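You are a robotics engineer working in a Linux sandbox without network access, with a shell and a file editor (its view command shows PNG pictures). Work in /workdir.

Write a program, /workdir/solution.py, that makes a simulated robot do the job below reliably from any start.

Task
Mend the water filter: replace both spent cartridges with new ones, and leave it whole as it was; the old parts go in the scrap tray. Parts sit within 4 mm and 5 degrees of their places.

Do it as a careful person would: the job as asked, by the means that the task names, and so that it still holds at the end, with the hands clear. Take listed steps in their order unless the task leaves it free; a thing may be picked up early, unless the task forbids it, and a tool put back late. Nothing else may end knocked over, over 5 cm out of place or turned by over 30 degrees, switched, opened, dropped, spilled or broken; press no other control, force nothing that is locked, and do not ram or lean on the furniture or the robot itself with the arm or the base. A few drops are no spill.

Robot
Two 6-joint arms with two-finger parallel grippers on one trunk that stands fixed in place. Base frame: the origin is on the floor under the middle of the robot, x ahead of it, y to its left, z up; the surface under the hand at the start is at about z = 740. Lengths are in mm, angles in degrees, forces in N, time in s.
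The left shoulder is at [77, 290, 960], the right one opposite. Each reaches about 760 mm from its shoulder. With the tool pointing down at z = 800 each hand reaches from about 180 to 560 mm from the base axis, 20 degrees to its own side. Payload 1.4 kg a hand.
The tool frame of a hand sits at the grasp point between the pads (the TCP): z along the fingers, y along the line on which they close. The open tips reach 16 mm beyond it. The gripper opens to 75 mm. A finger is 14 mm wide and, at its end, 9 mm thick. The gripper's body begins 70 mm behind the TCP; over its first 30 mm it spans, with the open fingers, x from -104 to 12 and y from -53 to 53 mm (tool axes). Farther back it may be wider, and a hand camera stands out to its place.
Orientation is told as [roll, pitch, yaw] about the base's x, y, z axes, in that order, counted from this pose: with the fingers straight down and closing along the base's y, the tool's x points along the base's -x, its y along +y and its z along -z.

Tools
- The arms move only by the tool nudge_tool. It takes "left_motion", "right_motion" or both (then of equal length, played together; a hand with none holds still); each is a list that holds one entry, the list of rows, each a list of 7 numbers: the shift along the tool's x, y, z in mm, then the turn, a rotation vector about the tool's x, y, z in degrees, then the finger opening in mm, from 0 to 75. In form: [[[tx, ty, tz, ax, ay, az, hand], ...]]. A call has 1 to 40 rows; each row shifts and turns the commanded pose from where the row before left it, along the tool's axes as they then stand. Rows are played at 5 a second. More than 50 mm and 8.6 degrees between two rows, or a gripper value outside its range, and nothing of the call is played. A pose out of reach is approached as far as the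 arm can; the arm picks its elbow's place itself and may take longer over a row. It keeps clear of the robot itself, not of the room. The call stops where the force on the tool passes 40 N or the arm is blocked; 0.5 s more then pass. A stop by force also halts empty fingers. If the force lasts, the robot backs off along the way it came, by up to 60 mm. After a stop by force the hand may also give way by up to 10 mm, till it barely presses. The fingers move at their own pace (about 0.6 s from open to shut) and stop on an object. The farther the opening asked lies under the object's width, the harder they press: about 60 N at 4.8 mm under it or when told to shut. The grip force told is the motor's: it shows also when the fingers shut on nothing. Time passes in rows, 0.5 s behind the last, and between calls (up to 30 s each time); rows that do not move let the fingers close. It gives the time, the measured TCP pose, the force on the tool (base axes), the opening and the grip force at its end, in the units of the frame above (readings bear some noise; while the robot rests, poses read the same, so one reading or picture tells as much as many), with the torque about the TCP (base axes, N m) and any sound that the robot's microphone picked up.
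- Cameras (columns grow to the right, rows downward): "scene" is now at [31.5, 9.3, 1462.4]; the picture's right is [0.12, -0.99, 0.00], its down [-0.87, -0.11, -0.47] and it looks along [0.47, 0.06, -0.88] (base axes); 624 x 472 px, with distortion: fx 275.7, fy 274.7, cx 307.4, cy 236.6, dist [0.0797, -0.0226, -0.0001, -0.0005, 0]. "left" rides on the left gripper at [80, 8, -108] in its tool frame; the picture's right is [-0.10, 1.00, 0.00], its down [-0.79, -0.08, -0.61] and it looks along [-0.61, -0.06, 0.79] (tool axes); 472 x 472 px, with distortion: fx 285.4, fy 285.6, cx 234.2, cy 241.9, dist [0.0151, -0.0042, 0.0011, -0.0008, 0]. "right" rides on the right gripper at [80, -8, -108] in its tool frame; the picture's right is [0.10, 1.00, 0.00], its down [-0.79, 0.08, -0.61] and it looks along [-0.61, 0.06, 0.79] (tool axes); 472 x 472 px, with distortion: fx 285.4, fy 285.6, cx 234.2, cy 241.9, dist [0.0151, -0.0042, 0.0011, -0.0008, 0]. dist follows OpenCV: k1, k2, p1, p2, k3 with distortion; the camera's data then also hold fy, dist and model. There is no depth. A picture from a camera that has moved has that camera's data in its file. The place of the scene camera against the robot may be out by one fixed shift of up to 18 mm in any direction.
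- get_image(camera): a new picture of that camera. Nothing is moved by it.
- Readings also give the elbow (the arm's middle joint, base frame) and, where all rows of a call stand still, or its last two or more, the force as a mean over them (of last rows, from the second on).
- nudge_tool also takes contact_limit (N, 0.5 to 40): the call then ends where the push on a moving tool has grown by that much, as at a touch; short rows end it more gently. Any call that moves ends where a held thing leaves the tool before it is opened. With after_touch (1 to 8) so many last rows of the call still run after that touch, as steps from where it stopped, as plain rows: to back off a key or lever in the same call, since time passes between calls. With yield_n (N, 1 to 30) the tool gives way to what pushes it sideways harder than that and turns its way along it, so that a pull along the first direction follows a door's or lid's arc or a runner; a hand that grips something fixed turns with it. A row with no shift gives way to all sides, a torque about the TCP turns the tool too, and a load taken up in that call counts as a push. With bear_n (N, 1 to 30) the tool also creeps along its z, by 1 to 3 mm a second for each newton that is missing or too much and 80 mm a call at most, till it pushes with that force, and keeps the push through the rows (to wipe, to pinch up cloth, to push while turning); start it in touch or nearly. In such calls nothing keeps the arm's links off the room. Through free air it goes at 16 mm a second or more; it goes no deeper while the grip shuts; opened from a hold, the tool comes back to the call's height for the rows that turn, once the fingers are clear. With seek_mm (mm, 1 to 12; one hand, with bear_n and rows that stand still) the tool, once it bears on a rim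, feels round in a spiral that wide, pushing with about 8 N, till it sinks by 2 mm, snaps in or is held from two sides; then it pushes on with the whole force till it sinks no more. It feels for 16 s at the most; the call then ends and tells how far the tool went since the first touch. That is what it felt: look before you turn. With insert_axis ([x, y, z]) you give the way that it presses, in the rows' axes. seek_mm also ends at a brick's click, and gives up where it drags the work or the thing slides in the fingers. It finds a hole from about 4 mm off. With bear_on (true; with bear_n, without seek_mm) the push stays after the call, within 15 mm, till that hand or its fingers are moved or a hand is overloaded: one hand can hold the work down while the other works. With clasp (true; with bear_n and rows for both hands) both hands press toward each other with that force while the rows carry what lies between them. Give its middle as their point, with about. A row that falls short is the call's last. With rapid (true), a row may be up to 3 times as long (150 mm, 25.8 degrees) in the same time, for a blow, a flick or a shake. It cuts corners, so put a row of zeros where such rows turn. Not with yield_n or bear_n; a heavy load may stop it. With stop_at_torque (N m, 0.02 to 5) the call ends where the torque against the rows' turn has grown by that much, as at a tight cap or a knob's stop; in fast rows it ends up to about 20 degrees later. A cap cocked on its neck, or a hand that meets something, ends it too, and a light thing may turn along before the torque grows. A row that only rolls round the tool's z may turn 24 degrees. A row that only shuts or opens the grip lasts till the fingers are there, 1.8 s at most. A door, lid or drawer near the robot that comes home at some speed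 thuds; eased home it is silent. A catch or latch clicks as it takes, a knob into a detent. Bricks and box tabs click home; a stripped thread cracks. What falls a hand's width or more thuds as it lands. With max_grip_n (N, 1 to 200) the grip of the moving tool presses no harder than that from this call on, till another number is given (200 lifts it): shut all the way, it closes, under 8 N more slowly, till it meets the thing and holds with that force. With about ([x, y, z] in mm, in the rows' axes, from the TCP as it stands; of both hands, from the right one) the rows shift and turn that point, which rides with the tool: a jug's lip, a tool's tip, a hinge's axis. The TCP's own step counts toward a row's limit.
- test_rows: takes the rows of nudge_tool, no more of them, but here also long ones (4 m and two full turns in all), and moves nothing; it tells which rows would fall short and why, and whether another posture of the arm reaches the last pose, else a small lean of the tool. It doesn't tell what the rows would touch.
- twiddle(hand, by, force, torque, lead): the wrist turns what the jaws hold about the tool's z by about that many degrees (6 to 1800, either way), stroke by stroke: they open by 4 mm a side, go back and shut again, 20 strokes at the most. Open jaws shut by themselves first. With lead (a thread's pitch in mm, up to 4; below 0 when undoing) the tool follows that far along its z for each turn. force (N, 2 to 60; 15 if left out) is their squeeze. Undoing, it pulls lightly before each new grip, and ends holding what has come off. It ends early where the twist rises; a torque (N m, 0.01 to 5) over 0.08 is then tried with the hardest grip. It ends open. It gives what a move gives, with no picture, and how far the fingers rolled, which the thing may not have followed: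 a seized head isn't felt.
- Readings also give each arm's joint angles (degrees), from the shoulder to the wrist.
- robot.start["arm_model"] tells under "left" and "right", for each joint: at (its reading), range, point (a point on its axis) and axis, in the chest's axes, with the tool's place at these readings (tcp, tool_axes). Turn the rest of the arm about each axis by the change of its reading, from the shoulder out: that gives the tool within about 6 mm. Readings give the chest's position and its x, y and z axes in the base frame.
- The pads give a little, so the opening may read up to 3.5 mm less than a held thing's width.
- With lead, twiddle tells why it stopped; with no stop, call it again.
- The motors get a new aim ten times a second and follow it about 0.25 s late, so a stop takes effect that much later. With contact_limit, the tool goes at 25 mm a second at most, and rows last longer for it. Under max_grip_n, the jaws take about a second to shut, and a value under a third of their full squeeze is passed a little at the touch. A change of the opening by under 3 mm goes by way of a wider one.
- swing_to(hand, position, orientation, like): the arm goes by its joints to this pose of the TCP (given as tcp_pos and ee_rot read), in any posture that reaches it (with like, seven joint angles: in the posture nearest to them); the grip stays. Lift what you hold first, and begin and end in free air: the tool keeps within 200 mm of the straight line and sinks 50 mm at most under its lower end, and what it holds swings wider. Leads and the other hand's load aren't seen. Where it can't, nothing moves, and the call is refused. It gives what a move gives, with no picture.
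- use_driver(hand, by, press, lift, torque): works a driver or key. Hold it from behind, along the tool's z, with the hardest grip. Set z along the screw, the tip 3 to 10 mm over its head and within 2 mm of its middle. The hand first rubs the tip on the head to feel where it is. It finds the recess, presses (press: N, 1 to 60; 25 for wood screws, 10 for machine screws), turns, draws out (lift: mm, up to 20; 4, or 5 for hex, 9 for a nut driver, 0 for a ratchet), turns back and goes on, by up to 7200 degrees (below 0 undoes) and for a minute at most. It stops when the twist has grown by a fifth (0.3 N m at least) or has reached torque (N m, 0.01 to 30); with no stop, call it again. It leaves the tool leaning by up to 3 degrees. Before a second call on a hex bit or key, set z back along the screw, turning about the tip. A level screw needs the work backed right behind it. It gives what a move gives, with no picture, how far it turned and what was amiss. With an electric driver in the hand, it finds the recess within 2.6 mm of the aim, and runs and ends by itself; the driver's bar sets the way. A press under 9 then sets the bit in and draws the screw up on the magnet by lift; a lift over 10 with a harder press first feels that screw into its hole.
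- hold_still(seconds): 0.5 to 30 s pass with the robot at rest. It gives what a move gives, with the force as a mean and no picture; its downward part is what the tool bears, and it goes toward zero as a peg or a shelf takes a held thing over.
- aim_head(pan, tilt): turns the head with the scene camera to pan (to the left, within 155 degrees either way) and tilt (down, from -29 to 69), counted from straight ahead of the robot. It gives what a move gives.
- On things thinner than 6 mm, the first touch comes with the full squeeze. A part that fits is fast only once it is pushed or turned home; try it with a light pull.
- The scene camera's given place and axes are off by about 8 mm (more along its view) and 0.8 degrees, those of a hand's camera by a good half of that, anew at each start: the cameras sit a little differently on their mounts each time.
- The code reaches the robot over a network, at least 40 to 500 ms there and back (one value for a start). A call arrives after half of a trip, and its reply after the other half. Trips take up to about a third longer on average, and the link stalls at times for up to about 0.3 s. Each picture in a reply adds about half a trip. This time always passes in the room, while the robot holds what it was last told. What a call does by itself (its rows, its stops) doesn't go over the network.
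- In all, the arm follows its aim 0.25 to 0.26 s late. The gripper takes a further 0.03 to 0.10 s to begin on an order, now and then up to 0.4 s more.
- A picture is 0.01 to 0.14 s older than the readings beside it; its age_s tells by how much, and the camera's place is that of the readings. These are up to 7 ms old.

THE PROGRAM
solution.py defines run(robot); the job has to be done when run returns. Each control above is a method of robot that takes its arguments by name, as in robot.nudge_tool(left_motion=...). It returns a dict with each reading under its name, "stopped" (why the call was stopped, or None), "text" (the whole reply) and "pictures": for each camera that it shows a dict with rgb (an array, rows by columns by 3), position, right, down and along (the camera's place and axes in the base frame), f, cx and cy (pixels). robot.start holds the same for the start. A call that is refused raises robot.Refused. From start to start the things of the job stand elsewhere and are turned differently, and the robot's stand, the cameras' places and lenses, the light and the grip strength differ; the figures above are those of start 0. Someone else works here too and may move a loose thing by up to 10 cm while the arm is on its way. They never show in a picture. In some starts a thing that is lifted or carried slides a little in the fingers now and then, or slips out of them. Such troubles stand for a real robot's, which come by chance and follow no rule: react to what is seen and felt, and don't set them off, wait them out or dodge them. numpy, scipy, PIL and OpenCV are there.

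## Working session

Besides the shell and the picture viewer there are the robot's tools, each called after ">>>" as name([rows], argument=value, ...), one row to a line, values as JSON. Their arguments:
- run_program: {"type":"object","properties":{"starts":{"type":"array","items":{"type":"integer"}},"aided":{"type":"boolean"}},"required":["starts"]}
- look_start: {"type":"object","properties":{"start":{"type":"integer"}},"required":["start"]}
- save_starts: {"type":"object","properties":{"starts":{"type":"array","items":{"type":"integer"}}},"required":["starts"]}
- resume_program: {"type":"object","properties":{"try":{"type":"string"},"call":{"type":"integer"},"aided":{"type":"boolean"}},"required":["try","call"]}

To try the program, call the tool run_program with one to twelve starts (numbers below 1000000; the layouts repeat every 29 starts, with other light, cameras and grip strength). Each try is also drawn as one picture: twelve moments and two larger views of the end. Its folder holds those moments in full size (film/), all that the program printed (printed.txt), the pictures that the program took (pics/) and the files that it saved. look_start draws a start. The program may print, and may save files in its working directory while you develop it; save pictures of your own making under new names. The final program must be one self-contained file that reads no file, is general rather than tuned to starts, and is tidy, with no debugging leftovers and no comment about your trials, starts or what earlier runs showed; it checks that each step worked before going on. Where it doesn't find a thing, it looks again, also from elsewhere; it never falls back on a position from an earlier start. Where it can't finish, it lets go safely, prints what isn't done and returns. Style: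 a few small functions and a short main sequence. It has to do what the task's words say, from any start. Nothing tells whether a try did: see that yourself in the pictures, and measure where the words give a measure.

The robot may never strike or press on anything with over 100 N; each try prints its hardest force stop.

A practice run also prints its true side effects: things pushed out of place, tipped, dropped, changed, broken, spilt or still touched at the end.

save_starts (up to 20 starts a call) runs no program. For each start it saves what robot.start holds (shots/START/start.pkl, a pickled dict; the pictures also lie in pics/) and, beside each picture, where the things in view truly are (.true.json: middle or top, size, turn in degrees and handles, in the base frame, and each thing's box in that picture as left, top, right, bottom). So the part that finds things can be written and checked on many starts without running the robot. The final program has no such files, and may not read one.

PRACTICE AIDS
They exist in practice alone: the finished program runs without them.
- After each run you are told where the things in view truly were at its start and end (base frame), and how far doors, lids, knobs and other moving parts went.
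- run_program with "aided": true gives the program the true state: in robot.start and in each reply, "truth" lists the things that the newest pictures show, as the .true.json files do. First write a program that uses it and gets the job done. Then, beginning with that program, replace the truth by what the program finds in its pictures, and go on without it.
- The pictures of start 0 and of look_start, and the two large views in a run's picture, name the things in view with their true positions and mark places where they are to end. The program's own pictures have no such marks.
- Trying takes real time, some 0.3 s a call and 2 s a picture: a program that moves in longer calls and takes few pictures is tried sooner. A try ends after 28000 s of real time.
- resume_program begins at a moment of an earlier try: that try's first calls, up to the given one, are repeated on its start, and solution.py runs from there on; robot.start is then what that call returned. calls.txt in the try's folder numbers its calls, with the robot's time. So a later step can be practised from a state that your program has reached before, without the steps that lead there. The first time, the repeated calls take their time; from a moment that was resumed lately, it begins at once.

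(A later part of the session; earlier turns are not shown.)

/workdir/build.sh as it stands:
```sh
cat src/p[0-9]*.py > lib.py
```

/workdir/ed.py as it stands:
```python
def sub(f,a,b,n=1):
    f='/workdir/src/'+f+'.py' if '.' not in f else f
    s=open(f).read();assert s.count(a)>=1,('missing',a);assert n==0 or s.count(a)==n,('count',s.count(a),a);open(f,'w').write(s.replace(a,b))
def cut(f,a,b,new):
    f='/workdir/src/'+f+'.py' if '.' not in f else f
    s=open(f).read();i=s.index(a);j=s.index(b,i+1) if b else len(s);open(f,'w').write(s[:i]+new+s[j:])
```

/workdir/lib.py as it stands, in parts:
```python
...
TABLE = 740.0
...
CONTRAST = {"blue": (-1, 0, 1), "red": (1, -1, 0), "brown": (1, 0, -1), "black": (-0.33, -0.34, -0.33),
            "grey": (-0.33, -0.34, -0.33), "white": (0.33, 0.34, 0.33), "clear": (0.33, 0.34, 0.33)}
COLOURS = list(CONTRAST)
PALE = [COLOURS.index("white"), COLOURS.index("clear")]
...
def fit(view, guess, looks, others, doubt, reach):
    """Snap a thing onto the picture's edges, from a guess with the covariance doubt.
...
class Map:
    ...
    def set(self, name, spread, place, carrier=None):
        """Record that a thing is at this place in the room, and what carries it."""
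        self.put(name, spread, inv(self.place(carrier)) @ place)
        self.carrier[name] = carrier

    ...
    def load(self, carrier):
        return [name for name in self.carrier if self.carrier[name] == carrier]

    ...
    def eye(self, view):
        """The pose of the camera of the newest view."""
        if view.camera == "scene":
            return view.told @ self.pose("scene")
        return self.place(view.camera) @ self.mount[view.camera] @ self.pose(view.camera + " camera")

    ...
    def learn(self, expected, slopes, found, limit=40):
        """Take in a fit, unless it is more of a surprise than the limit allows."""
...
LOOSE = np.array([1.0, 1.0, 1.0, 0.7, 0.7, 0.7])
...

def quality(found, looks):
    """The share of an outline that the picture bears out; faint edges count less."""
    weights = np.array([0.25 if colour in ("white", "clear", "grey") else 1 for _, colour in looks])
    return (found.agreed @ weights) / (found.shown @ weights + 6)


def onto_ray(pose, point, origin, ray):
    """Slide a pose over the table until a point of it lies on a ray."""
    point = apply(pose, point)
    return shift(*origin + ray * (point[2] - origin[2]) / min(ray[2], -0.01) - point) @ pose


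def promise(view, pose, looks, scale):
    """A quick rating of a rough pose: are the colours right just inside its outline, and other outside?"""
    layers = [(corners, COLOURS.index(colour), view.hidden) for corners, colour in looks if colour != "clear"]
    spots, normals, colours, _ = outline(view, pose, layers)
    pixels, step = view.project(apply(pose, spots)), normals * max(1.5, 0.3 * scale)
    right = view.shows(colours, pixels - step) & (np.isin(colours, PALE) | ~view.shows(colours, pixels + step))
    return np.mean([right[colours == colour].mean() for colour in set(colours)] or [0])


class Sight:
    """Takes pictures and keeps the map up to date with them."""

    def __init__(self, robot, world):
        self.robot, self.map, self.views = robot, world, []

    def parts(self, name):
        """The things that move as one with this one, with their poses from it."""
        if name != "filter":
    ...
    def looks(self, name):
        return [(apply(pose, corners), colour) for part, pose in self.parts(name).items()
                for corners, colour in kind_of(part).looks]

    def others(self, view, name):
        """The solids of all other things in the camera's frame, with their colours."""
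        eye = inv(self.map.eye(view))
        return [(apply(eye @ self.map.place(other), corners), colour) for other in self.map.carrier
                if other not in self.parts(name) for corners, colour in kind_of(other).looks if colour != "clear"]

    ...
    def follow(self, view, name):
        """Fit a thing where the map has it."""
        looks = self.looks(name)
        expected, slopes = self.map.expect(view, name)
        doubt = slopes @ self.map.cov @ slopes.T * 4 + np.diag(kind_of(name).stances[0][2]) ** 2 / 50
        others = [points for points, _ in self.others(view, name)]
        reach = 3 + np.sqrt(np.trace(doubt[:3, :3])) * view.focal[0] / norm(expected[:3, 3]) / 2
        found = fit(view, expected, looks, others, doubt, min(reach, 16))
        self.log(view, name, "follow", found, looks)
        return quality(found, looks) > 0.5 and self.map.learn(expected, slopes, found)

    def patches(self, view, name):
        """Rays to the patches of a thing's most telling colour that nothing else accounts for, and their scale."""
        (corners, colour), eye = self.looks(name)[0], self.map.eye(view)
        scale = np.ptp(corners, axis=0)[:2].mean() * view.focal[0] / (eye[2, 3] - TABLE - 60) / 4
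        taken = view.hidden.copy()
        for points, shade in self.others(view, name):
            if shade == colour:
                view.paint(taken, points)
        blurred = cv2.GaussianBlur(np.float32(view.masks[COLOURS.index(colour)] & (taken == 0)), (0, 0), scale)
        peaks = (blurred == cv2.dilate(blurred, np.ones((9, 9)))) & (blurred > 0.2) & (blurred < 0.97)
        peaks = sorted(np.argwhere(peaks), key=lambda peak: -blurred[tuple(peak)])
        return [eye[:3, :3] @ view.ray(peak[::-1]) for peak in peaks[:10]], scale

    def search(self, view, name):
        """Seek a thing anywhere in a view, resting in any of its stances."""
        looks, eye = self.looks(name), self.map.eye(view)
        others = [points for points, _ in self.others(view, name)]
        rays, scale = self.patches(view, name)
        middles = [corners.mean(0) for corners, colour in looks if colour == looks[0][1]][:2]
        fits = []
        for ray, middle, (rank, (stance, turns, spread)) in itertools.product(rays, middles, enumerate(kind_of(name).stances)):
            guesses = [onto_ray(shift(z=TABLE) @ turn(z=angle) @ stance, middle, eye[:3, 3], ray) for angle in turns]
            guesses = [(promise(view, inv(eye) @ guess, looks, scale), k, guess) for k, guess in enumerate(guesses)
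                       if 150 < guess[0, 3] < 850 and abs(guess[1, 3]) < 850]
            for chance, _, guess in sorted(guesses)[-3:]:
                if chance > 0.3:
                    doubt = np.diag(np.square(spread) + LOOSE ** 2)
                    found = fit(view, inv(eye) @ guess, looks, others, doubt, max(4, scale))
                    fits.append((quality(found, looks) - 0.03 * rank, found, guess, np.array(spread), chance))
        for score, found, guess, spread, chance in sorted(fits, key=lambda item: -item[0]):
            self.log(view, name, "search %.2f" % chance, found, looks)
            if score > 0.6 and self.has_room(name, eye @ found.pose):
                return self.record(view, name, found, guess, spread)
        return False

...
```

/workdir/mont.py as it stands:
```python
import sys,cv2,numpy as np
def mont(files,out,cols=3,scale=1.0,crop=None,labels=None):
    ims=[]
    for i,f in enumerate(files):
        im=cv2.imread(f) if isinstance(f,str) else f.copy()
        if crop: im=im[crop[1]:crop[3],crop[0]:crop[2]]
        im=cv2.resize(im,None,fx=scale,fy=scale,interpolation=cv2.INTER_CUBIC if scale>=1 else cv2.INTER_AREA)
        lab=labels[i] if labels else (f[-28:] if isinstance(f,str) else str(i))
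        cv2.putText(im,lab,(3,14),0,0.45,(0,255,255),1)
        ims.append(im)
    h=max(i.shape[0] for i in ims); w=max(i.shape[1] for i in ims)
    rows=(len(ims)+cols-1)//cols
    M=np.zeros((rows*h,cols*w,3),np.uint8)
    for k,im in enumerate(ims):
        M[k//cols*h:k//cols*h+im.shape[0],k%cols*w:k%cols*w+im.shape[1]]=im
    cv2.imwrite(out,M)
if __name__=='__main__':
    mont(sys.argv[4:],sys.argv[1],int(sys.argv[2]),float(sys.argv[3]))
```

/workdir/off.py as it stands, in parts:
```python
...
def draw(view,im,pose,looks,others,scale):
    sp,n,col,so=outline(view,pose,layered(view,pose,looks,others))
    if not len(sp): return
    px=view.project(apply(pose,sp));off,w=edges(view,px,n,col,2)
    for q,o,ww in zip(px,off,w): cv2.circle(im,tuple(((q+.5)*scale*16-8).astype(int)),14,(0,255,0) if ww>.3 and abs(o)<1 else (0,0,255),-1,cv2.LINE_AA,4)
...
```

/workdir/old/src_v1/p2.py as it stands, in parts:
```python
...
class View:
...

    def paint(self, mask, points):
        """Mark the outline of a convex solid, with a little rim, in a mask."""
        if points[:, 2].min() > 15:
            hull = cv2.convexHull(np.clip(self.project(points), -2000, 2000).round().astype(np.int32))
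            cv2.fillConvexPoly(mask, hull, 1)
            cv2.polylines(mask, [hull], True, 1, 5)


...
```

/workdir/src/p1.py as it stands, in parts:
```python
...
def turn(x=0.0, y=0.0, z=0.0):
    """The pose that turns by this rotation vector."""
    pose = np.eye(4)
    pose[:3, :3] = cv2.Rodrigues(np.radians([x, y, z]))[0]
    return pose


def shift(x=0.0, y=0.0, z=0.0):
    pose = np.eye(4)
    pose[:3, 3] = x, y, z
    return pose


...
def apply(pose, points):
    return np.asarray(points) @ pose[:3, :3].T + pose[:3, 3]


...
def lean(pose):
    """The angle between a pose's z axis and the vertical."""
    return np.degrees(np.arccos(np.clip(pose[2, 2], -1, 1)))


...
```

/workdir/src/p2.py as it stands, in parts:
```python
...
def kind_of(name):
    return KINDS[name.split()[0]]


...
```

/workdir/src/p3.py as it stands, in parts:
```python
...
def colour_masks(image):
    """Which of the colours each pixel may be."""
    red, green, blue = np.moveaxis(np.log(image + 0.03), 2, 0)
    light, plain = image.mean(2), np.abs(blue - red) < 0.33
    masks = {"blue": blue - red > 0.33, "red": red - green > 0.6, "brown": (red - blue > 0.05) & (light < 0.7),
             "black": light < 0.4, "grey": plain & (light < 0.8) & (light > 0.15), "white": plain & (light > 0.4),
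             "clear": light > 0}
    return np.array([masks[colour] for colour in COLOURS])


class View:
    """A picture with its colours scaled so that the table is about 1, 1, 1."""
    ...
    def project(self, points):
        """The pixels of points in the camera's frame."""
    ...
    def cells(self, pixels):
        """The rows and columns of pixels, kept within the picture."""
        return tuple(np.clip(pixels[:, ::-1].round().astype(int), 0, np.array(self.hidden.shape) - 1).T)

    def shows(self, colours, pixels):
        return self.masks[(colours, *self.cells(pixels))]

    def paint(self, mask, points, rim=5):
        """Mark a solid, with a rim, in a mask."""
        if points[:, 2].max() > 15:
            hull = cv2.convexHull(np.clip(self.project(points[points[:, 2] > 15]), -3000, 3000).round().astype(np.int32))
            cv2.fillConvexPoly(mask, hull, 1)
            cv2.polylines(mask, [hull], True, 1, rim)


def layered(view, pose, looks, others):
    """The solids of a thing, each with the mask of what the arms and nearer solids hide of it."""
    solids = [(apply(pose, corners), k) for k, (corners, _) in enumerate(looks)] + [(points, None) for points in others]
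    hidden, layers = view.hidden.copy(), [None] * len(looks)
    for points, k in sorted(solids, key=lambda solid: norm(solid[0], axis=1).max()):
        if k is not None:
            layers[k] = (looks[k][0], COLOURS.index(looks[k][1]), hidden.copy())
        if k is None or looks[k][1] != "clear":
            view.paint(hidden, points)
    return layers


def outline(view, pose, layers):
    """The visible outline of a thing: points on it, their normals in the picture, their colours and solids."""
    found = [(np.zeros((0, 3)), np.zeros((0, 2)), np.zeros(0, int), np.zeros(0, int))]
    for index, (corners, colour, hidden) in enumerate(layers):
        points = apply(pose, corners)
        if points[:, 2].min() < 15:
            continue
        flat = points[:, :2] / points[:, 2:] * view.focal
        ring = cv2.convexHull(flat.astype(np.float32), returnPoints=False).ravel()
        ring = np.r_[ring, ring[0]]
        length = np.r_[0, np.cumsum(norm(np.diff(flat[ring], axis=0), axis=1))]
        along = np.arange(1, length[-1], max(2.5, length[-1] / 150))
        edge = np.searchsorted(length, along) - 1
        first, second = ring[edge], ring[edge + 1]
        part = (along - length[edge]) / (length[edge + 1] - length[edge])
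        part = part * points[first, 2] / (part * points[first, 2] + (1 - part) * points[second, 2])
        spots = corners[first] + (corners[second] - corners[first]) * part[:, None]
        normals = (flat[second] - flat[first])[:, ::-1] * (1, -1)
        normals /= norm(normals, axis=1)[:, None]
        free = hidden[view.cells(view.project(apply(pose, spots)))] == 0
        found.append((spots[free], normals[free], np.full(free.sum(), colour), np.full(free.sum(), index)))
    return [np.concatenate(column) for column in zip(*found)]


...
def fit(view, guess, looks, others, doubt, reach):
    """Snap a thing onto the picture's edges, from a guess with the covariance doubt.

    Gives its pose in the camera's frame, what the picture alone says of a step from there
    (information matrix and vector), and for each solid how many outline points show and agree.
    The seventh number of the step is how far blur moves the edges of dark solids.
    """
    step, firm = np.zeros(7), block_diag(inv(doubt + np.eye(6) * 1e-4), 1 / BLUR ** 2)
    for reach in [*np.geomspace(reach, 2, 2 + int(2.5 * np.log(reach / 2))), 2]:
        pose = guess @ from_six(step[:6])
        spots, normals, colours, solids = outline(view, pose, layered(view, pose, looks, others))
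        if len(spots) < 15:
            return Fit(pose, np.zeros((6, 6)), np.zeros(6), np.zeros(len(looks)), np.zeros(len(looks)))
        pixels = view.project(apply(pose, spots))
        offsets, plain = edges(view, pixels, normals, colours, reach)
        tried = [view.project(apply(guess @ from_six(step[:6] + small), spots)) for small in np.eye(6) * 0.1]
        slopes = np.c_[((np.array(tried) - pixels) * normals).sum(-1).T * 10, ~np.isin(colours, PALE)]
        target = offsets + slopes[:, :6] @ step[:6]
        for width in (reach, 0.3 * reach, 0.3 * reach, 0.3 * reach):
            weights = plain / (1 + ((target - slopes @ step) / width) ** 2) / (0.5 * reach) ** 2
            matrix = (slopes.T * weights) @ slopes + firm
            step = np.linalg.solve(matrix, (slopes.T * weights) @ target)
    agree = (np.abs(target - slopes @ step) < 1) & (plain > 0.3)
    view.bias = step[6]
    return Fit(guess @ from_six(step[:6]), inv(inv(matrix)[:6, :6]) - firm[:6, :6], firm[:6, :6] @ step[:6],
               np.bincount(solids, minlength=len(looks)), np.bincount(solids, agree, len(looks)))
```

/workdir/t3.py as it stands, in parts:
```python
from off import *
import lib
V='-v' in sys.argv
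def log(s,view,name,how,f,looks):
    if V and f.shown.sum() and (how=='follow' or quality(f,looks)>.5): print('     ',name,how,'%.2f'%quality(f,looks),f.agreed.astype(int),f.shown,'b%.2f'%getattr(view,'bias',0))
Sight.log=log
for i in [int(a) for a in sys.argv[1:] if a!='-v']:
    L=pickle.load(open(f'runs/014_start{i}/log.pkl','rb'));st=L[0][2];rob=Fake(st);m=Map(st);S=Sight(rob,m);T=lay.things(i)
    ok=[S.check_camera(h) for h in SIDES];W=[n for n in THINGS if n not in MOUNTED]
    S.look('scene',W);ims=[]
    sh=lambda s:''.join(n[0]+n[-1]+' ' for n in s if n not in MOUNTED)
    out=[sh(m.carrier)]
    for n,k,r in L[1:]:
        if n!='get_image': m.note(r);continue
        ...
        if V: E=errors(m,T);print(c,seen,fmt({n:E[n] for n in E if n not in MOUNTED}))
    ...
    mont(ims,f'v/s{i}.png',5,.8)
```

```bash
cd /workdir && python - <<'E'
from ed import *
cut('p3','def layered(','def outline(','''def layered(view, pose, looks, others, hidden):
    """The solids of a thing, each with its colour and the mask of what is hidden at its depth."""
    solids = [(apply(pose, corners), k) for k, (corners, _) in enumerate(looks)] + [(points, None) for points in others]
    hidden, layers = hidden.copy(), [None] * len(looks)
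    for points, k in sorted(solids, key=lambda solid: norm(solid[0], axis=1).max()):
        if k is not None:
            layers[k] = (looks[k][0], COLOURS.index(looks[k][1]), hidden.copy())
        if all(layers):
            return layers
        if k is None or looks[k][1] != "clear":
            view.paint(hidden, points)


''')
sub('p3','layered(view, pose, looks, others))','layered(view, pose, looks, others, view.hidden))')
sub('p3','(light < 0.8) & (light > 0.15)','(light < 0.85) & (light > 0.15)')
sub('p3','def paint(self, mask, points, rim=5):\n        """Mark a solid, with a rim, in a mask."""','def paint(self, mask, points):\n        """Mark a solid, with a little rim, in a mask."""')
sub('p3','True, 1, rim)','True, 1, 3)')
sub('off.py','layered(view,pose,looks,others))','layered(view,pose,looks,others,view.hidden))')
cut('p5','def promise(','class Sight','''def promise(view, pose, layers, depth):
    """A quick rating of a pose: are the colours right just inside its outline, and other outside?"""
    spots, normals, colours, _ = outline(view, pose, layers)
    pixels, step = view.project(apply(pose, spots)), normals * depth
    right = view.shows(colours, pixels - step) & (np.isin(colours, PALE) | ~view.shows(colours, pixels + step))
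    return np.mean([right[colours == colour].mean() for colour in set(colours)] or [0])


def unmistakable(view, pose, looks, others):
    """Is most of the outline of a thing's most telling solids in view, and does it stand out?"""
    def telling(others, hidden):
        layers = layered(view, pose, looks, others, hidden)
        return [layer for layer in layers if layer[1] == layers[0][1]]

    shown, whole = telling(others, view.hidden), telling([], view.hidden * 0)
    return len(outline(view, pose, shown)[0]) > 0.6 * len(outline(view, pose, whole)[0]) and promise(view, pose, shown, 2) > 0.6


''')
sub('p5','''        return quality(found, looks) > 0.5 and self.map.learn(expected, slopes, found)''','''        sure = reach < 7 or unmistakable(view, found.pose, looks, others)
        return sure and quality(found, looks) > 0.62 and self.map.learn(expected, slopes, found)''')
sub('p5','(blurred > 0.2) & (blurred < 0.97)','(blurred > 0.08) & (blurred < 0.97)')
sub('p5','peaks[:10]','peaks[:14]')
sub('p5','''        fits = []
''','''        bare = [(corners, COLOURS.index(colour), view.hidden) for corners, colour in looks if colour != "clear"]
        fits = []
''')
sub('p5','promise(view, inv(eye) @ guess, looks, scale)','promise(view, inv(eye) @ guess, bare, max(1.5, 0.3 * scale))')
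sub('p5','if score > 0.6 and self.has_room','if score > 0.62 and unmistakable(view, found.pose, looks, others) and self.has_room')
E
sh build.sh; time (python t3.py 0 1 2 3 5 7 > /tmp/o1 &  python t3.py 18 20 21 22 23 25 > /tmp/o2; wait; cat /tmp/o1 /tmp/o2)
```

```text
0 [True, True] fr |f1 f2 |lt |fr lt f2 ty hr |fr lt hr f1 f2 ||ty fr lt |ty lt |ty fr lt f1 f2 |ty fr lt hr 
    filter(10,-1,-1|0) fresh1(5,0,1|0) fresh2(5,1,0|0) leaflet(6,0,2|0) tray(5,-1,-0|0) holder(5,1,0|-0)
1 [True, True] fr |fr f1 |fr f1 lt |fr lt f1 ty f2 |ty fr lt f1 ||||ty fr |ty fr lt 
    filter(3,-11,-1|-1) fresh1(4,-6,-1|1) tray(-8,-10,-0|-2) fresh2(-7,-9,7|3)
2 [True, True] hr f1 |hr f1 f2 |f1 f2 lt |lt hr f1 f2 ty fr |fr lt hr f1 ||ty fr lt |ty fr lt |ty fr lt f1 |ty fr lt 
    holder(1,-3,-0|-1) fresh1(1,-5,0|0) fresh2(-0,-5,2|1) leaflet(0,-5,2|-0) tray(-2,-5,-1|-0) filter(4,-3,-1|-1)
3 [True, True] fr f1 |f1 |f1 lt hr |fr lt hr f1 |fr lt hr f1 ||fr lt ty |ty lt fr |ty fr lt f1 |ty fr lt f1 
    filter(24,-4,-2|1) fresh1(18,-4,-1|1) tray(21,-4,-0|0)
5 [True, True] ty fr hr f1 f2 |f1 |f1 f2 |hr f1 f2 lt |hr f1 f2 |ty lt |ty fr lt |ty fr lt hr |fr lt hr f1 f2 |ty fr lt hr f1 f2 
    tray(12,3,-0|1) filter(13,4,-3|1) holder(4,6,-0|1) fresh1(3,6,-1|1) fresh2(2,7,-1|1) leaflet(9,7,3|2)
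7 [True, True] fr f1 |fr f1 lt f2 |fr lt f1 f2 hr |fr lt hr f1 f2 |fr lt hr f1 f2 ||lt f1 |f1 lt |lt f1 ty fr |ty fr lt f1 
    filter(5,-2,-1|0) fresh1(2,-0,-1|1) leaflet(2,-1,2|-0) fresh2(0,1,-1|1) holder(1,1,-0|0) tray(0,-1,0|0)
18 [True, True] ty fr hr f1 ||f1 |ty f1 f2 |f2 ||fr ty |fr lt |ty fr lt hr f1 f2 |ty fr f2 lt 
    tray(2,-10,1|0) filter(6,-8,1|0) holder(-0,-5,0|0) fresh1(-2,-14,7|1) fresh2(-4,-9,8|0) leaflet(6,-10,0|-1)
20 [True, True] ty fr lt f1 |f1 |f1 |ty fr lt f1 f2 |fr lt f1 ||ty lt |fr lt |ty fr lt f2 |ty fr lt 
    tray(1,2,-0|1) filter(4,1,-2|0) leaflet(-0,5,2|0) fresh1(-6,4,3|1) fresh2(-3,1,-1|0)
21 [True, True] fr |f1 |f1 lt hr |f1 fr lt |fr lt hr f1 ||ty |lt |ty lt fr |ty fr lt 
    filter(8,-9,-1|-1) fresh1(-4,3,2|0) leaflet(5,-12,-0|-0) holder(1,2,0|-1) tray(3,-12,-1|-0)
22 [True, True] fr lt hr f1 f2 |f1 hr f2 |fr lt hr f1 f2 |fr lt hr f1 ty |ty fr lt hr f1 f2 ||ty |ty fr lt |ty fr |ty fr lt 
    filter(-5,-0,-2|-0) holder(-10,1,-0|-0) fresh1(-10,2,-0|1) fresh2(-9,0,-1|-2) tray(-11,-1,-0|-0)
23 [True, True] ty fr lt f1 f2 |fr f2 hr |fr lt hr f1 f2 |ty fr lt hr f2 |ty fr lt hr f1 f2 ||ty f1 |ty fr lt f1 f2 |ty fr lt f1 |ty fr lt f1 
    tray(-11,-1,-0|-0) filter(-5,-1,-1|-1) fresh1(-10,-1,-0|0) fresh2(-10,-2,-0|0) holder(-8,-0,0|-1)
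25 [True, True] ty fr lt f1 f2 |lt f1 hr |lt hr |fr lt hr f2 ty |fr lt hr f1 f2 ||ty fr lt f2 |ty fr lt f2 |ty fr lt f1 f2 |ty fr lt f2 
    tray(5,2,-0|0) filter(10,3,-2|1) leaflet(4,5,2|1) fresh1(1,3,1|0) fresh2(6,4,-1|1) holder(3,5,0|0)
real	3m48.478s
user	7m2.584s
sys	0m0.652s
```

```bash
cd /workdir && python - <<'E'
s=open('t3.py').read()
s=s.replace("'b%.2f'%getattr(view,'bias',0))","un(s,view,name,f,looks))")
s=s.replace("def log(","""def un(s,view,name,f,looks):
    o=[p for p,_ in s.others(view,name)]
    def telling(others,hidden):
        L=layered(view,f.pose,looks,others,hidden);return [l for l in L if l[1]==L[0][1]]
    a,b=telling(o,view.hidden),telling([],view.hidden*0)
    return 'vis %d/%d prom %.2f'%(len(outline(view,f.pose,a)[0]),len(outline(view,f.pose,b)[0]),promise(view,f.pose,a,2)),(s.map.eye(view)@f.pose)[:3,3].round(),round(lean(s.map.eye(view)@f.pose))
def log(""")
s=s.replace("quality(f,looks)>.5)","quality(f,looks)>.45)")
open('t3.py','w').write(s)
E
python t3.py -v 21 > /tmp/o1 & python t3.py -v 1 > /tmp/o2; wait; grep -E "fresh 2|^left|^right" /tmp/o1 | cut -c1-130 | head -24; echo;  grep -E "holder|filter s|filter f|^left|^right" /tmp/o2 | cut -c1-170 | sed 's/array//' | head -60
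```

```text
      fresh 2 search 0.50 0.51 [ 5 10] [ 5 15] ('vis 5/19 prom 1.00', array([623., -81., 818.]), 36)
      fresh 2 search 0.65 0.60 [12  2] [14  4] ('vis 14/35 prom 0.93', array([536., -63., 840.]), 0)
      fresh 2 search 0.65 0.61 [13  0] [15  1] ('vis 15/26 prom 1.00', array([ 638., -160.,  762.]), 90)
      fresh 2 search 0.53 0.48 [12 12] [19 26] ('vis 19/45 prom 0.74', array([416.,   1., 843.]), 1)
      fresh 2 search 0.66 0.48 [12 10] [15 38] ('vis 16/30 prom 0.94', array([569., -90., 812.]), 60)
      fresh 2 search 0.69 0.46 [11  9] [14 34] ('vis 14/29 prom 1.00', array([568., -90., 812.]), 55)
      fresh 2 search 0.65 0.45 [7 5] [ 8 17] ('vis 8/16 prom 1.00', array([567., -96., 817.]), 47)
left ['fresh 1'] filter(29,5,-0|-1) fresh1(-5,-7,0|1)
      fresh 2 search 0.44 0.49 [9 6] [10 22] ('vis 11/46 prom 0.73', array([452., -46., 792.]), 80)
      fresh 2 search 0.37 0.49 [11  3] [12 24] ('vis 12/57 prom 0.75', array([433., -22., 818.]), 35)
left ['fresh 1', 'leaflet', 'holder'] filter(29,5,-0|-1) fresh1(10,-6,0|1) leaflet(12,-34,-0|-2) holder(17,-11,0|-3)
left ['fresh 1', 'spent 1', 'spent 2', 'hood', 'filter', 'leaflet'] filter(6,-7,-0|-1) fresh1(3,-3,1|1) leaflet(11,-22,-1|-0) hold
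left ['spent 1', 'spent 2', 'hood', 'filter', 'leaflet', 'holder', 'fresh 1'] filter(4,-4,1|-1) fresh1(3,-2,1|0) leaflet(12,-18,-1
right [] filter(4,-4,1|-1) fresh1(3,-2,1|0) leaflet(12,-18,-1|-0) holder(8,-4,0|-1)
      fresh 2 search 0.61 0.52 [17 11] [28 17] ('vis 28/28 prom 0.57', array([636., 108., 824.]), 42)
right ['tray'] filter(4,-4,1|-1) fresh1(3,-2,1|0) leaflet(12,-18,-1|-0) holder(8,-4,0|-1) tray(3,-1,0|1)
      fresh 2 search 0.48 0.47 [12 23] [20 48] ('vis 20/45 prom 0.75', array([496.,   5., 822.]), 43)
right ['leaflet'] filter(1,1,1|-1) fresh1(-0,2,1|0) leaflet(8,-13,-1|-0) holder(5,1,0|-1) tray(5,-16,-0|-0)
      fresh 2 search 0.62 0.57 [ 4 28] [ 4 37] ('vis 4/9 prom 1.00', array([648., 224., 761.]), 89)
      fresh 2 search 0.72 0.47 [14 12] [24 25] ('vis 24/24 prom 0.58', array([639.,  81., 823.]), 45)
right ['tray', 'leaflet', 'spent 1', 'spent 2', 'hood', 'filter'] filter(8,-11,-1|-1) fresh1(-4,3,2|0) leaflet(4,-13,-0|-0) holder
right ['tray', 'spent 1', 'spent 2', 'hood', 'filter', 'leaflet'] filter(8,-9,-1|-1) fresh1(-4,3,2|0) leaflet(5,-12,-0|-0) holder(

      filter search 0.31 0.85 [ 6  6 12 15 23 14  0  0 17] [ 6  7 14 15 23 28  0  0 18] ('vis 20/30 prom 0.95', ([475.,  28., 740.]), 0)
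      filter follow 0.86 [25 44 34 41 50 25  0  0 52] [27 45 36 41 50 47  9  8 55] ('vis 81/86 prom 0.67', ([480.,  39., 728.]), 3)
left ['spent 1', 'spent 2', 'hood', 'filter', 'fresh 1'] filter(5,-10,-0|-1) fresh1(5,-6,0|1)
      filter follow 0.81 [32 48 46 50 49 70  0  0 68] [ 38  54  48  51  54 111  13  11  72] ('vis 110/110 prom 0.72', ([500.,  39., 740.]), 0)
left ['spent 1', 'spent 2', 'hood', 'filter', 'fresh 1', 'leaflet'] filter(9,-8,-1|-1) fresh1(5,-3,1|1)
      filter follow 0.86 [26 38 19 40 32 36  0  0 55] [30 39 20 41 34 78  1  3 57] ('vis 53/68 prom 0.91', ([501.,  43., 741.]), 0)
      holder search 0.48 0.76 [97] [103] ('vis 103/144 prom 0.35', ([534., 243., 740.]), 0)
      holder search 0.56 0.76 [97] [103] ('vis 103/145 prom 0.34', ([534., 243., 740.]), 0)
      holder search 0.72 0.76 [96] [103] ('vis 103/144 prom 0.35', ([534., 243., 740.]), 0)
left ['spent 1', 'spent 2', 'hood', 'filter', 'leaflet', 'fresh 1', 'tray', 'fresh 2'] filter(11,-10,-1|-1) fresh1(9,-5,-1|1) tray(1,-9,-0|-1) fresh2(-1,-7,7|3)
      filter follow 0.90 [41 46 31 42 55 58  0  0 69] [ 42  47  34  42  55 101   1   5  69] ('vis 82/82 prom 0.87', ([503.,  36., 739.]), 0)
left ['tray', 'spent 1', 'spent 2', 'hood', 'filter', 'leaflet', 'fresh 1'] filter(10,-10,-1|-1) fresh1(10,-6,-1|1) tray(0,-9,-0|-1) fresh2(-0,-8,7|3)
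right [] filter(10,-10,-1|-1) fresh1(10,-6,-1|1) tray(0,-9,-0|-1) fresh2(-0,-8,7|3)
      filter follow 0.09 [ 1  2  0  0  0 29  0  0 26] [41 44  9 19 26 58  6  5 47] ('vis 63/76 prom 0.02', ([497.,  11., 748.]), 1)
right [] filter(10,-10,-1|-1) fresh1(10,-6,-1|1) tray(0,-9,-0|-1) fresh2(-0,-8,7|3)
      filter follow 0.14 [ 6  8  0  7  0 57  0  0  0] [50 53 26 25 45 99  9  7 58] ('vis 90/90 prom 0.09', ([505.,  24., 752.]), 2)
      holder search 0.33 0.50 [24] [24] ('vis 25/150 prom 1.00', ([349., -22., 740.]), 0)
right [] filter(10,-10,-1|-1) fresh1(10,-6,-1|1) tray(0,-9,-0|-1) fresh2(-0,-8,7|3)
      filter follow 0.17 [ 0  5  1  0  8 55  0  0 21] [38 38 22 26 34 89  1  1 45] ('vis 63/63 prom 0.00', ([507.,  35., 758.]), 3)
      filter search 0.31 0.75 [27 30 14 15 26 46  0  0 41] [37 37 20 23 26 68  2  0 43] ('vis 61/61 prom 0.80', ([501.,  44., 740.]), 0)
      holder search 0.46 0.47 [28] [35] ('vis 35/71 prom 0.51', ([550., 194., 740.]), 0)
right ['tray', 'spent 1', 'spent 2', 'hood', 'filter'] filter(7,-7,-1|-1) fresh1(8,-3,-1|1) tray(-3,-7,-0|-1) fresh2(-3,-5,7|3)
      filter follow 0.87 [42 46 34 52 67 68  0  0 73] [ 46  48  43  53  67 120   2   2  79] ('vis 93/93 prom 0.85', ([495.,  38., 742.]), 1)
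right ['tray', 'spent 1', 'spent 2', 'hood', 'filter', 'leaflet'] filter(3,-11,-1|-1) fresh1(4,-6,-1|1) tray(-8,-10,-0|-2) fresh2(-7,-9,7|3)
```

```bash
cd /workdir && python - <<'E'
from ed import *
cut('p5','def quality(','def onto_ray','''def quality(found, looks):
    """The share of an outline that the picture bears out; faint edges count less."""
    weights = np.array([WEIGHTS.get(colour, 1) for _, colour in looks])
    return (found.agreed @ weights) / (found.shown @ weights + 6)


''')
sub('p5','LOOSE = ','WEIGHTS = {"white": 0.5, "grey": 0.5, "clear": 0.2}\nLOOSE = ')
cut('p5','def promise(','def unmist','''def promise(view, pose, layers, depth):
    """A quick rating of a pose: are the colours right just inside its outline, and other outside?"""
    spots, normals, colours, _ = outline(view, pose, layers)
    pixels, step = view.project(apply(pose, spots)), normals * depth
    change = view.image[view.cells(pixels - step)] - view.image[view.cells(pixels + step)]
    change = (change * np.array(list(CONTRAST.values()))[colours]).sum(1)
    right = view.shows(colours, pixels - step) & np.where(np.isin(colours, PALE), np.abs(change) > 0.04, change > 0.07)
    return right.sum() / (len(right) + 3)


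''')
cut('p5','        bare = [','        for score','''        fits = []
        for rank, (stance, turns, spread) in enumerate(kind_of(name).stances):
            guesses = [onto_ray(shift(z=TABLE) @ turn(z=angle) @ stance, middle, eye[:3, 3], ray)
                       for ray, middle, angle in itertools.product(rays, middles, turns)]
            guesses = [inv(eye) @ guess for guess in guesses if 150 < guess[0, 3] < 850 and abs(guess[1, 3]) < 850]
            guesses.sort(key=lambda guess: promise(view, guess, layered(view, guess, looks, [], view.hidden), 1 + scale / 3))
            for guess in guesses[-8:]:
                found = fit(view, guess, looks, others, np.diag(np.square(spread) + LOOSE ** 2), max(4, scale))
                fits.append((quality(found, looks) - 0.03 * rank, found, eye @ guess, np.array(spread)))
''')
sub('p5','guess, spread, chance in','guess, spread in')
sub('p5','"search %.2f" % chance','"search"')
E
sh build.sh; time (python t3.py 0 1 2 3 5 7 > /tmp/o1 &  python t3.py 18 20 21 22 23 25 > /tmp/o2; wait; cat /tmp/o1 /tmp/o2)
```

```text
0 [True, True] fr |f1 f2 |lt |fr lt f1 f2 ty hr |fr lt hr f1 f2 ||ty fr lt |ty lt |ty fr lt hr f1 f2 |ty fr lt hr 
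    filter(10,-1,-1|0) fresh1(5,-0,1|-0) fresh2(5,1,1|0) leaflet(6,0,2|0) tray(5,-1,-0|0) holder(5,1,0|-0)
1 [True, True] fr |fr f1 |fr f1 lt f2 |fr lt f1 f2 ty hr |ty fr lt hr f1 f2 ||||ty fr |ty fr lt 
    filter(8,-9,0|-1) fresh1(7,-4,-1|0) fresh2(5,-7,1|0) tray(0,-10,-0|-2) holder(8,-6,-0|-1)
2 [True, True] hr f1 |hr f1 lt f2 |lt hr f1 f2 |lt hr f1 f2 ty fr |fr lt hr f1 ||ty fr lt |ty fr lt |ty fr lt f1 |ty fr lt 
    holder(0,-3,-0|-1) fresh1(1,-5,-0|0) leaflet(-0,-5,2|-0) fresh2(-1,-5,2|1) tray(-2,-5,-1|-0) filter(3,-3,-1|-1)
3 [True, True] fr f1 f2 |f1 |f1 f2 lt hr |fr lt hr f1 f2 |fr lt hr f1 f2 ||fr ty lt |ty fr lt |ty fr lt hr f1 f2 |ty fr lt hr f1 f2 
    filter(24,1,0|1) fresh1(18,3,-0|0) fresh2(21,5,1|-2) tray(22,-1,-1|0)
5 [True, True] ty fr lt hr f1 f2 |f1 |f1 f2 |lt hr f1 f2 |lt hr f1 f2 |ty lt |ty fr lt |ty fr lt hr |fr lt hr f1 f2 |ty fr lt hr f1 f2 
    tray(12,4,0|1) filter(14,4,-3|1) leaflet(10,8,2|1) holder(5,6,0|1) fresh1(4,6,-0|0) fresh2(2,7,0|0)
7 [True, True] fr f1 |fr f1 lt hr f2 |fr lt hr f1 f2 |fr lt hr f1 f2 |fr lt hr f1 f2 ||lt f1 |f1 lt |lt f1 ty fr |ty fr lt hr f1 
    filter(5,-2,-0|0) fresh1(1,0,-0|1) leaflet(1,-1,2|0) holder(1,2,-1|0) fresh2(-1,1,-0|1) tray(1,-2,0|0)
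18 [True, True] ty fr hr f1 f2 |hr f2 |f2 |f1 f2 ty fr lt hr |fr lt hr f2 ||ty fr lt |ty fr lt |ty fr lt hr f1 f2 |ty fr lt f2 
    tray(-7,-0,0|0) filter(-2,1,-1|0) holder(-9,3,-0|0) fresh1(-9,1,-1|0) fresh2(-9,2,2|1) leaflet(-4,0,1|-0)
20 [True, True] ty fr lt f1 |hr f1 |f1 |ty fr lt hr f1 f2 |fr lt hr f1 ||ty fr lt |fr lt |ty fr lt hr f1 f2 |ty fr lt f1 
    tray(1,1,-0|1) filter(4,2,-2|0) leaflet(-0,5,2|0) fresh1(-5,4,0|0) holder(-4,3,0|0) fresh2(-3,2,-1|0)
21 [True, True] fr |f1 |f1 fr lt f2 |fr lt f1 f2 ty |fr f1 f2 lt hr ||ty fr lt |ty fr lt |ty fr f2 |ty fr hr lt 
    filter(4,1,1|-0) fresh1(-2,1,2|0) leaflet(8,-4,0|-2) fresh2(-0,1,4|4) tray(-0,-3,1|-0) holder(1,0,0|0)
22 [True, True] fr lt hr f1 f2 |f1 hr |fr lt hr f1 f2 |fr lt hr f1 ty |ty fr lt hr f1 f2 ||ty |ty fr lt |ty fr hr |ty fr lt hr 
    filter(-6,-0,-2|-0) holder(-215,-463,0|-0) fresh1(-11,1,-0|1) fresh2(-11,0,-1|1) tray(-12,-1,-0|-0)
23 [True, True] ty fr lt f1 f2 |fr lt f2 hr |fr lt hr f1 f2 |ty fr lt hr f2 |ty fr lt hr f1 f2 ||ty f1 |ty fr lt f1 f2 |ty fr lt f1 |ty fr lt f1 
    tray(-11,0,-0|-0) filter(-5,-0,-1|-1) fresh1(-11,-0,-0|0) fresh2(-11,-1,0|0) holder(-8,0,-0|-1)
25 [True, True] ty fr lt f1 f2 |lt f1 hr |lt hr |fr lt hr f2 ty |fr lt hr f1 f2 ||ty fr lt f2 |ty fr lt f2 |ty fr lt f1 f2 |ty fr lt hr f2 
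    tray(6,2,-0|0) filter(10,3,-2|1) leaflet(4,5,2|1) fresh1(1,3,1|0) fresh2(6,4,-1|0) holder(3,5,0|0)
real	3m45.390s
user	6m55.633s
sys	0m0.551s
```

```bash
cd /workdir && cat > t5.py <<'E'
from off import *
P={0:[(104,290),(552,343),(62,424)],5:[(103,304),(523,286),(57,465),(566,426)],4:[(358,441),(86,228),(300,330)],22:[(78,347),(300,435)],24:[(50,340),(400,375)],17:[(200,372),(450,398)],23:[(330,440),(600,130)]}
for i in P:
    st=pickle.load(open(f'shots/{i}/start.pkl','rb'));v=View('scene',st['pictures']['scene']);E=v.told
    print(i,E[:3,3])
    for p in P[i]:
        r=E[:3,:3]@v.ray(p);print('   ',p,[(E[:3,3]+r*(z-E[2,3])/r[2])[:2].round().tolist() for z in(800,850,890)])
E
python t5.py
```

```text
0 [  31.5    9.3 1462.4]
    (104, 290) [[182.0, 517.0], [171.0, 478.0], [162.0, 448.0]]
    (552, 343) [[188.0, -506.0], [176.0, -467.0], [166.0, -436.0]]
    (62, 424) [[-76.0, 468.0], [-68.0, 433.0], [-62.0, 406.0]]
5 [  27.8   -4.6 1459.1]
    (103, 304) [[205.0, 443.0], [192.0, 409.0], [181.0, 382.0]]
    (523, 286) [[188.0, -512.0], [176.0, -473.0], [166.0, -442.0]]
    (57, 465) [[-78.0, 446.0], [-70.0, 412.0], [-64.0, 385.0]]
    (566, 426) [[-78.0, -481.0], [-70.0, -445.0], [-63.0, -416.0]]
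4 [-179.3 -736.1 2172.7]
    (358, 441) [[190.0, -421.0], [177.0, -433.0], [166.0, -442.0]]
    (86, 228) [[-40.0, 485.0], [-45.0, 441.0], [-49.0, 405.0]]
    (300, 330) [[248.0, -124.0], [232.0, -146.0], [220.0, -164.0]]
22 [ 187.8   95.5 1741.1]
    (78, 347) [[138.0, 475.0], [140.0, 454.0], [142.0, 438.0]]
    (300, 435) [[165.0, 97.0], [166.0, 97.0], [167.0, 97.0]]
24 [ 112.1  121.9 1782.3]
    (50, 340) [[148.0, 539.0], [147.0, 518.0], [145.0, 501.0]]
    (400, 375) [[170.0, -17.0], [167.0, -10.0], [165.0, -5.0]]
17 [  20.1    6.6 2131.9]
    (200, 372) [[135.0, 246.0], [131.0, 237.0], [127.0, 230.0]]
    (450, 398) [[144.0, -274.0], [140.0, -263.0], [136.0, -255.0]]
23 [  66.7  558.3 1565.7]
    (330, 440) [[160.0, 382.0], [154.0, 393.0], [149.0, 402.0]]
    (600, 130) [[80.0, -417.0], [79.0, -354.0], [78.0, -303.0]]
```

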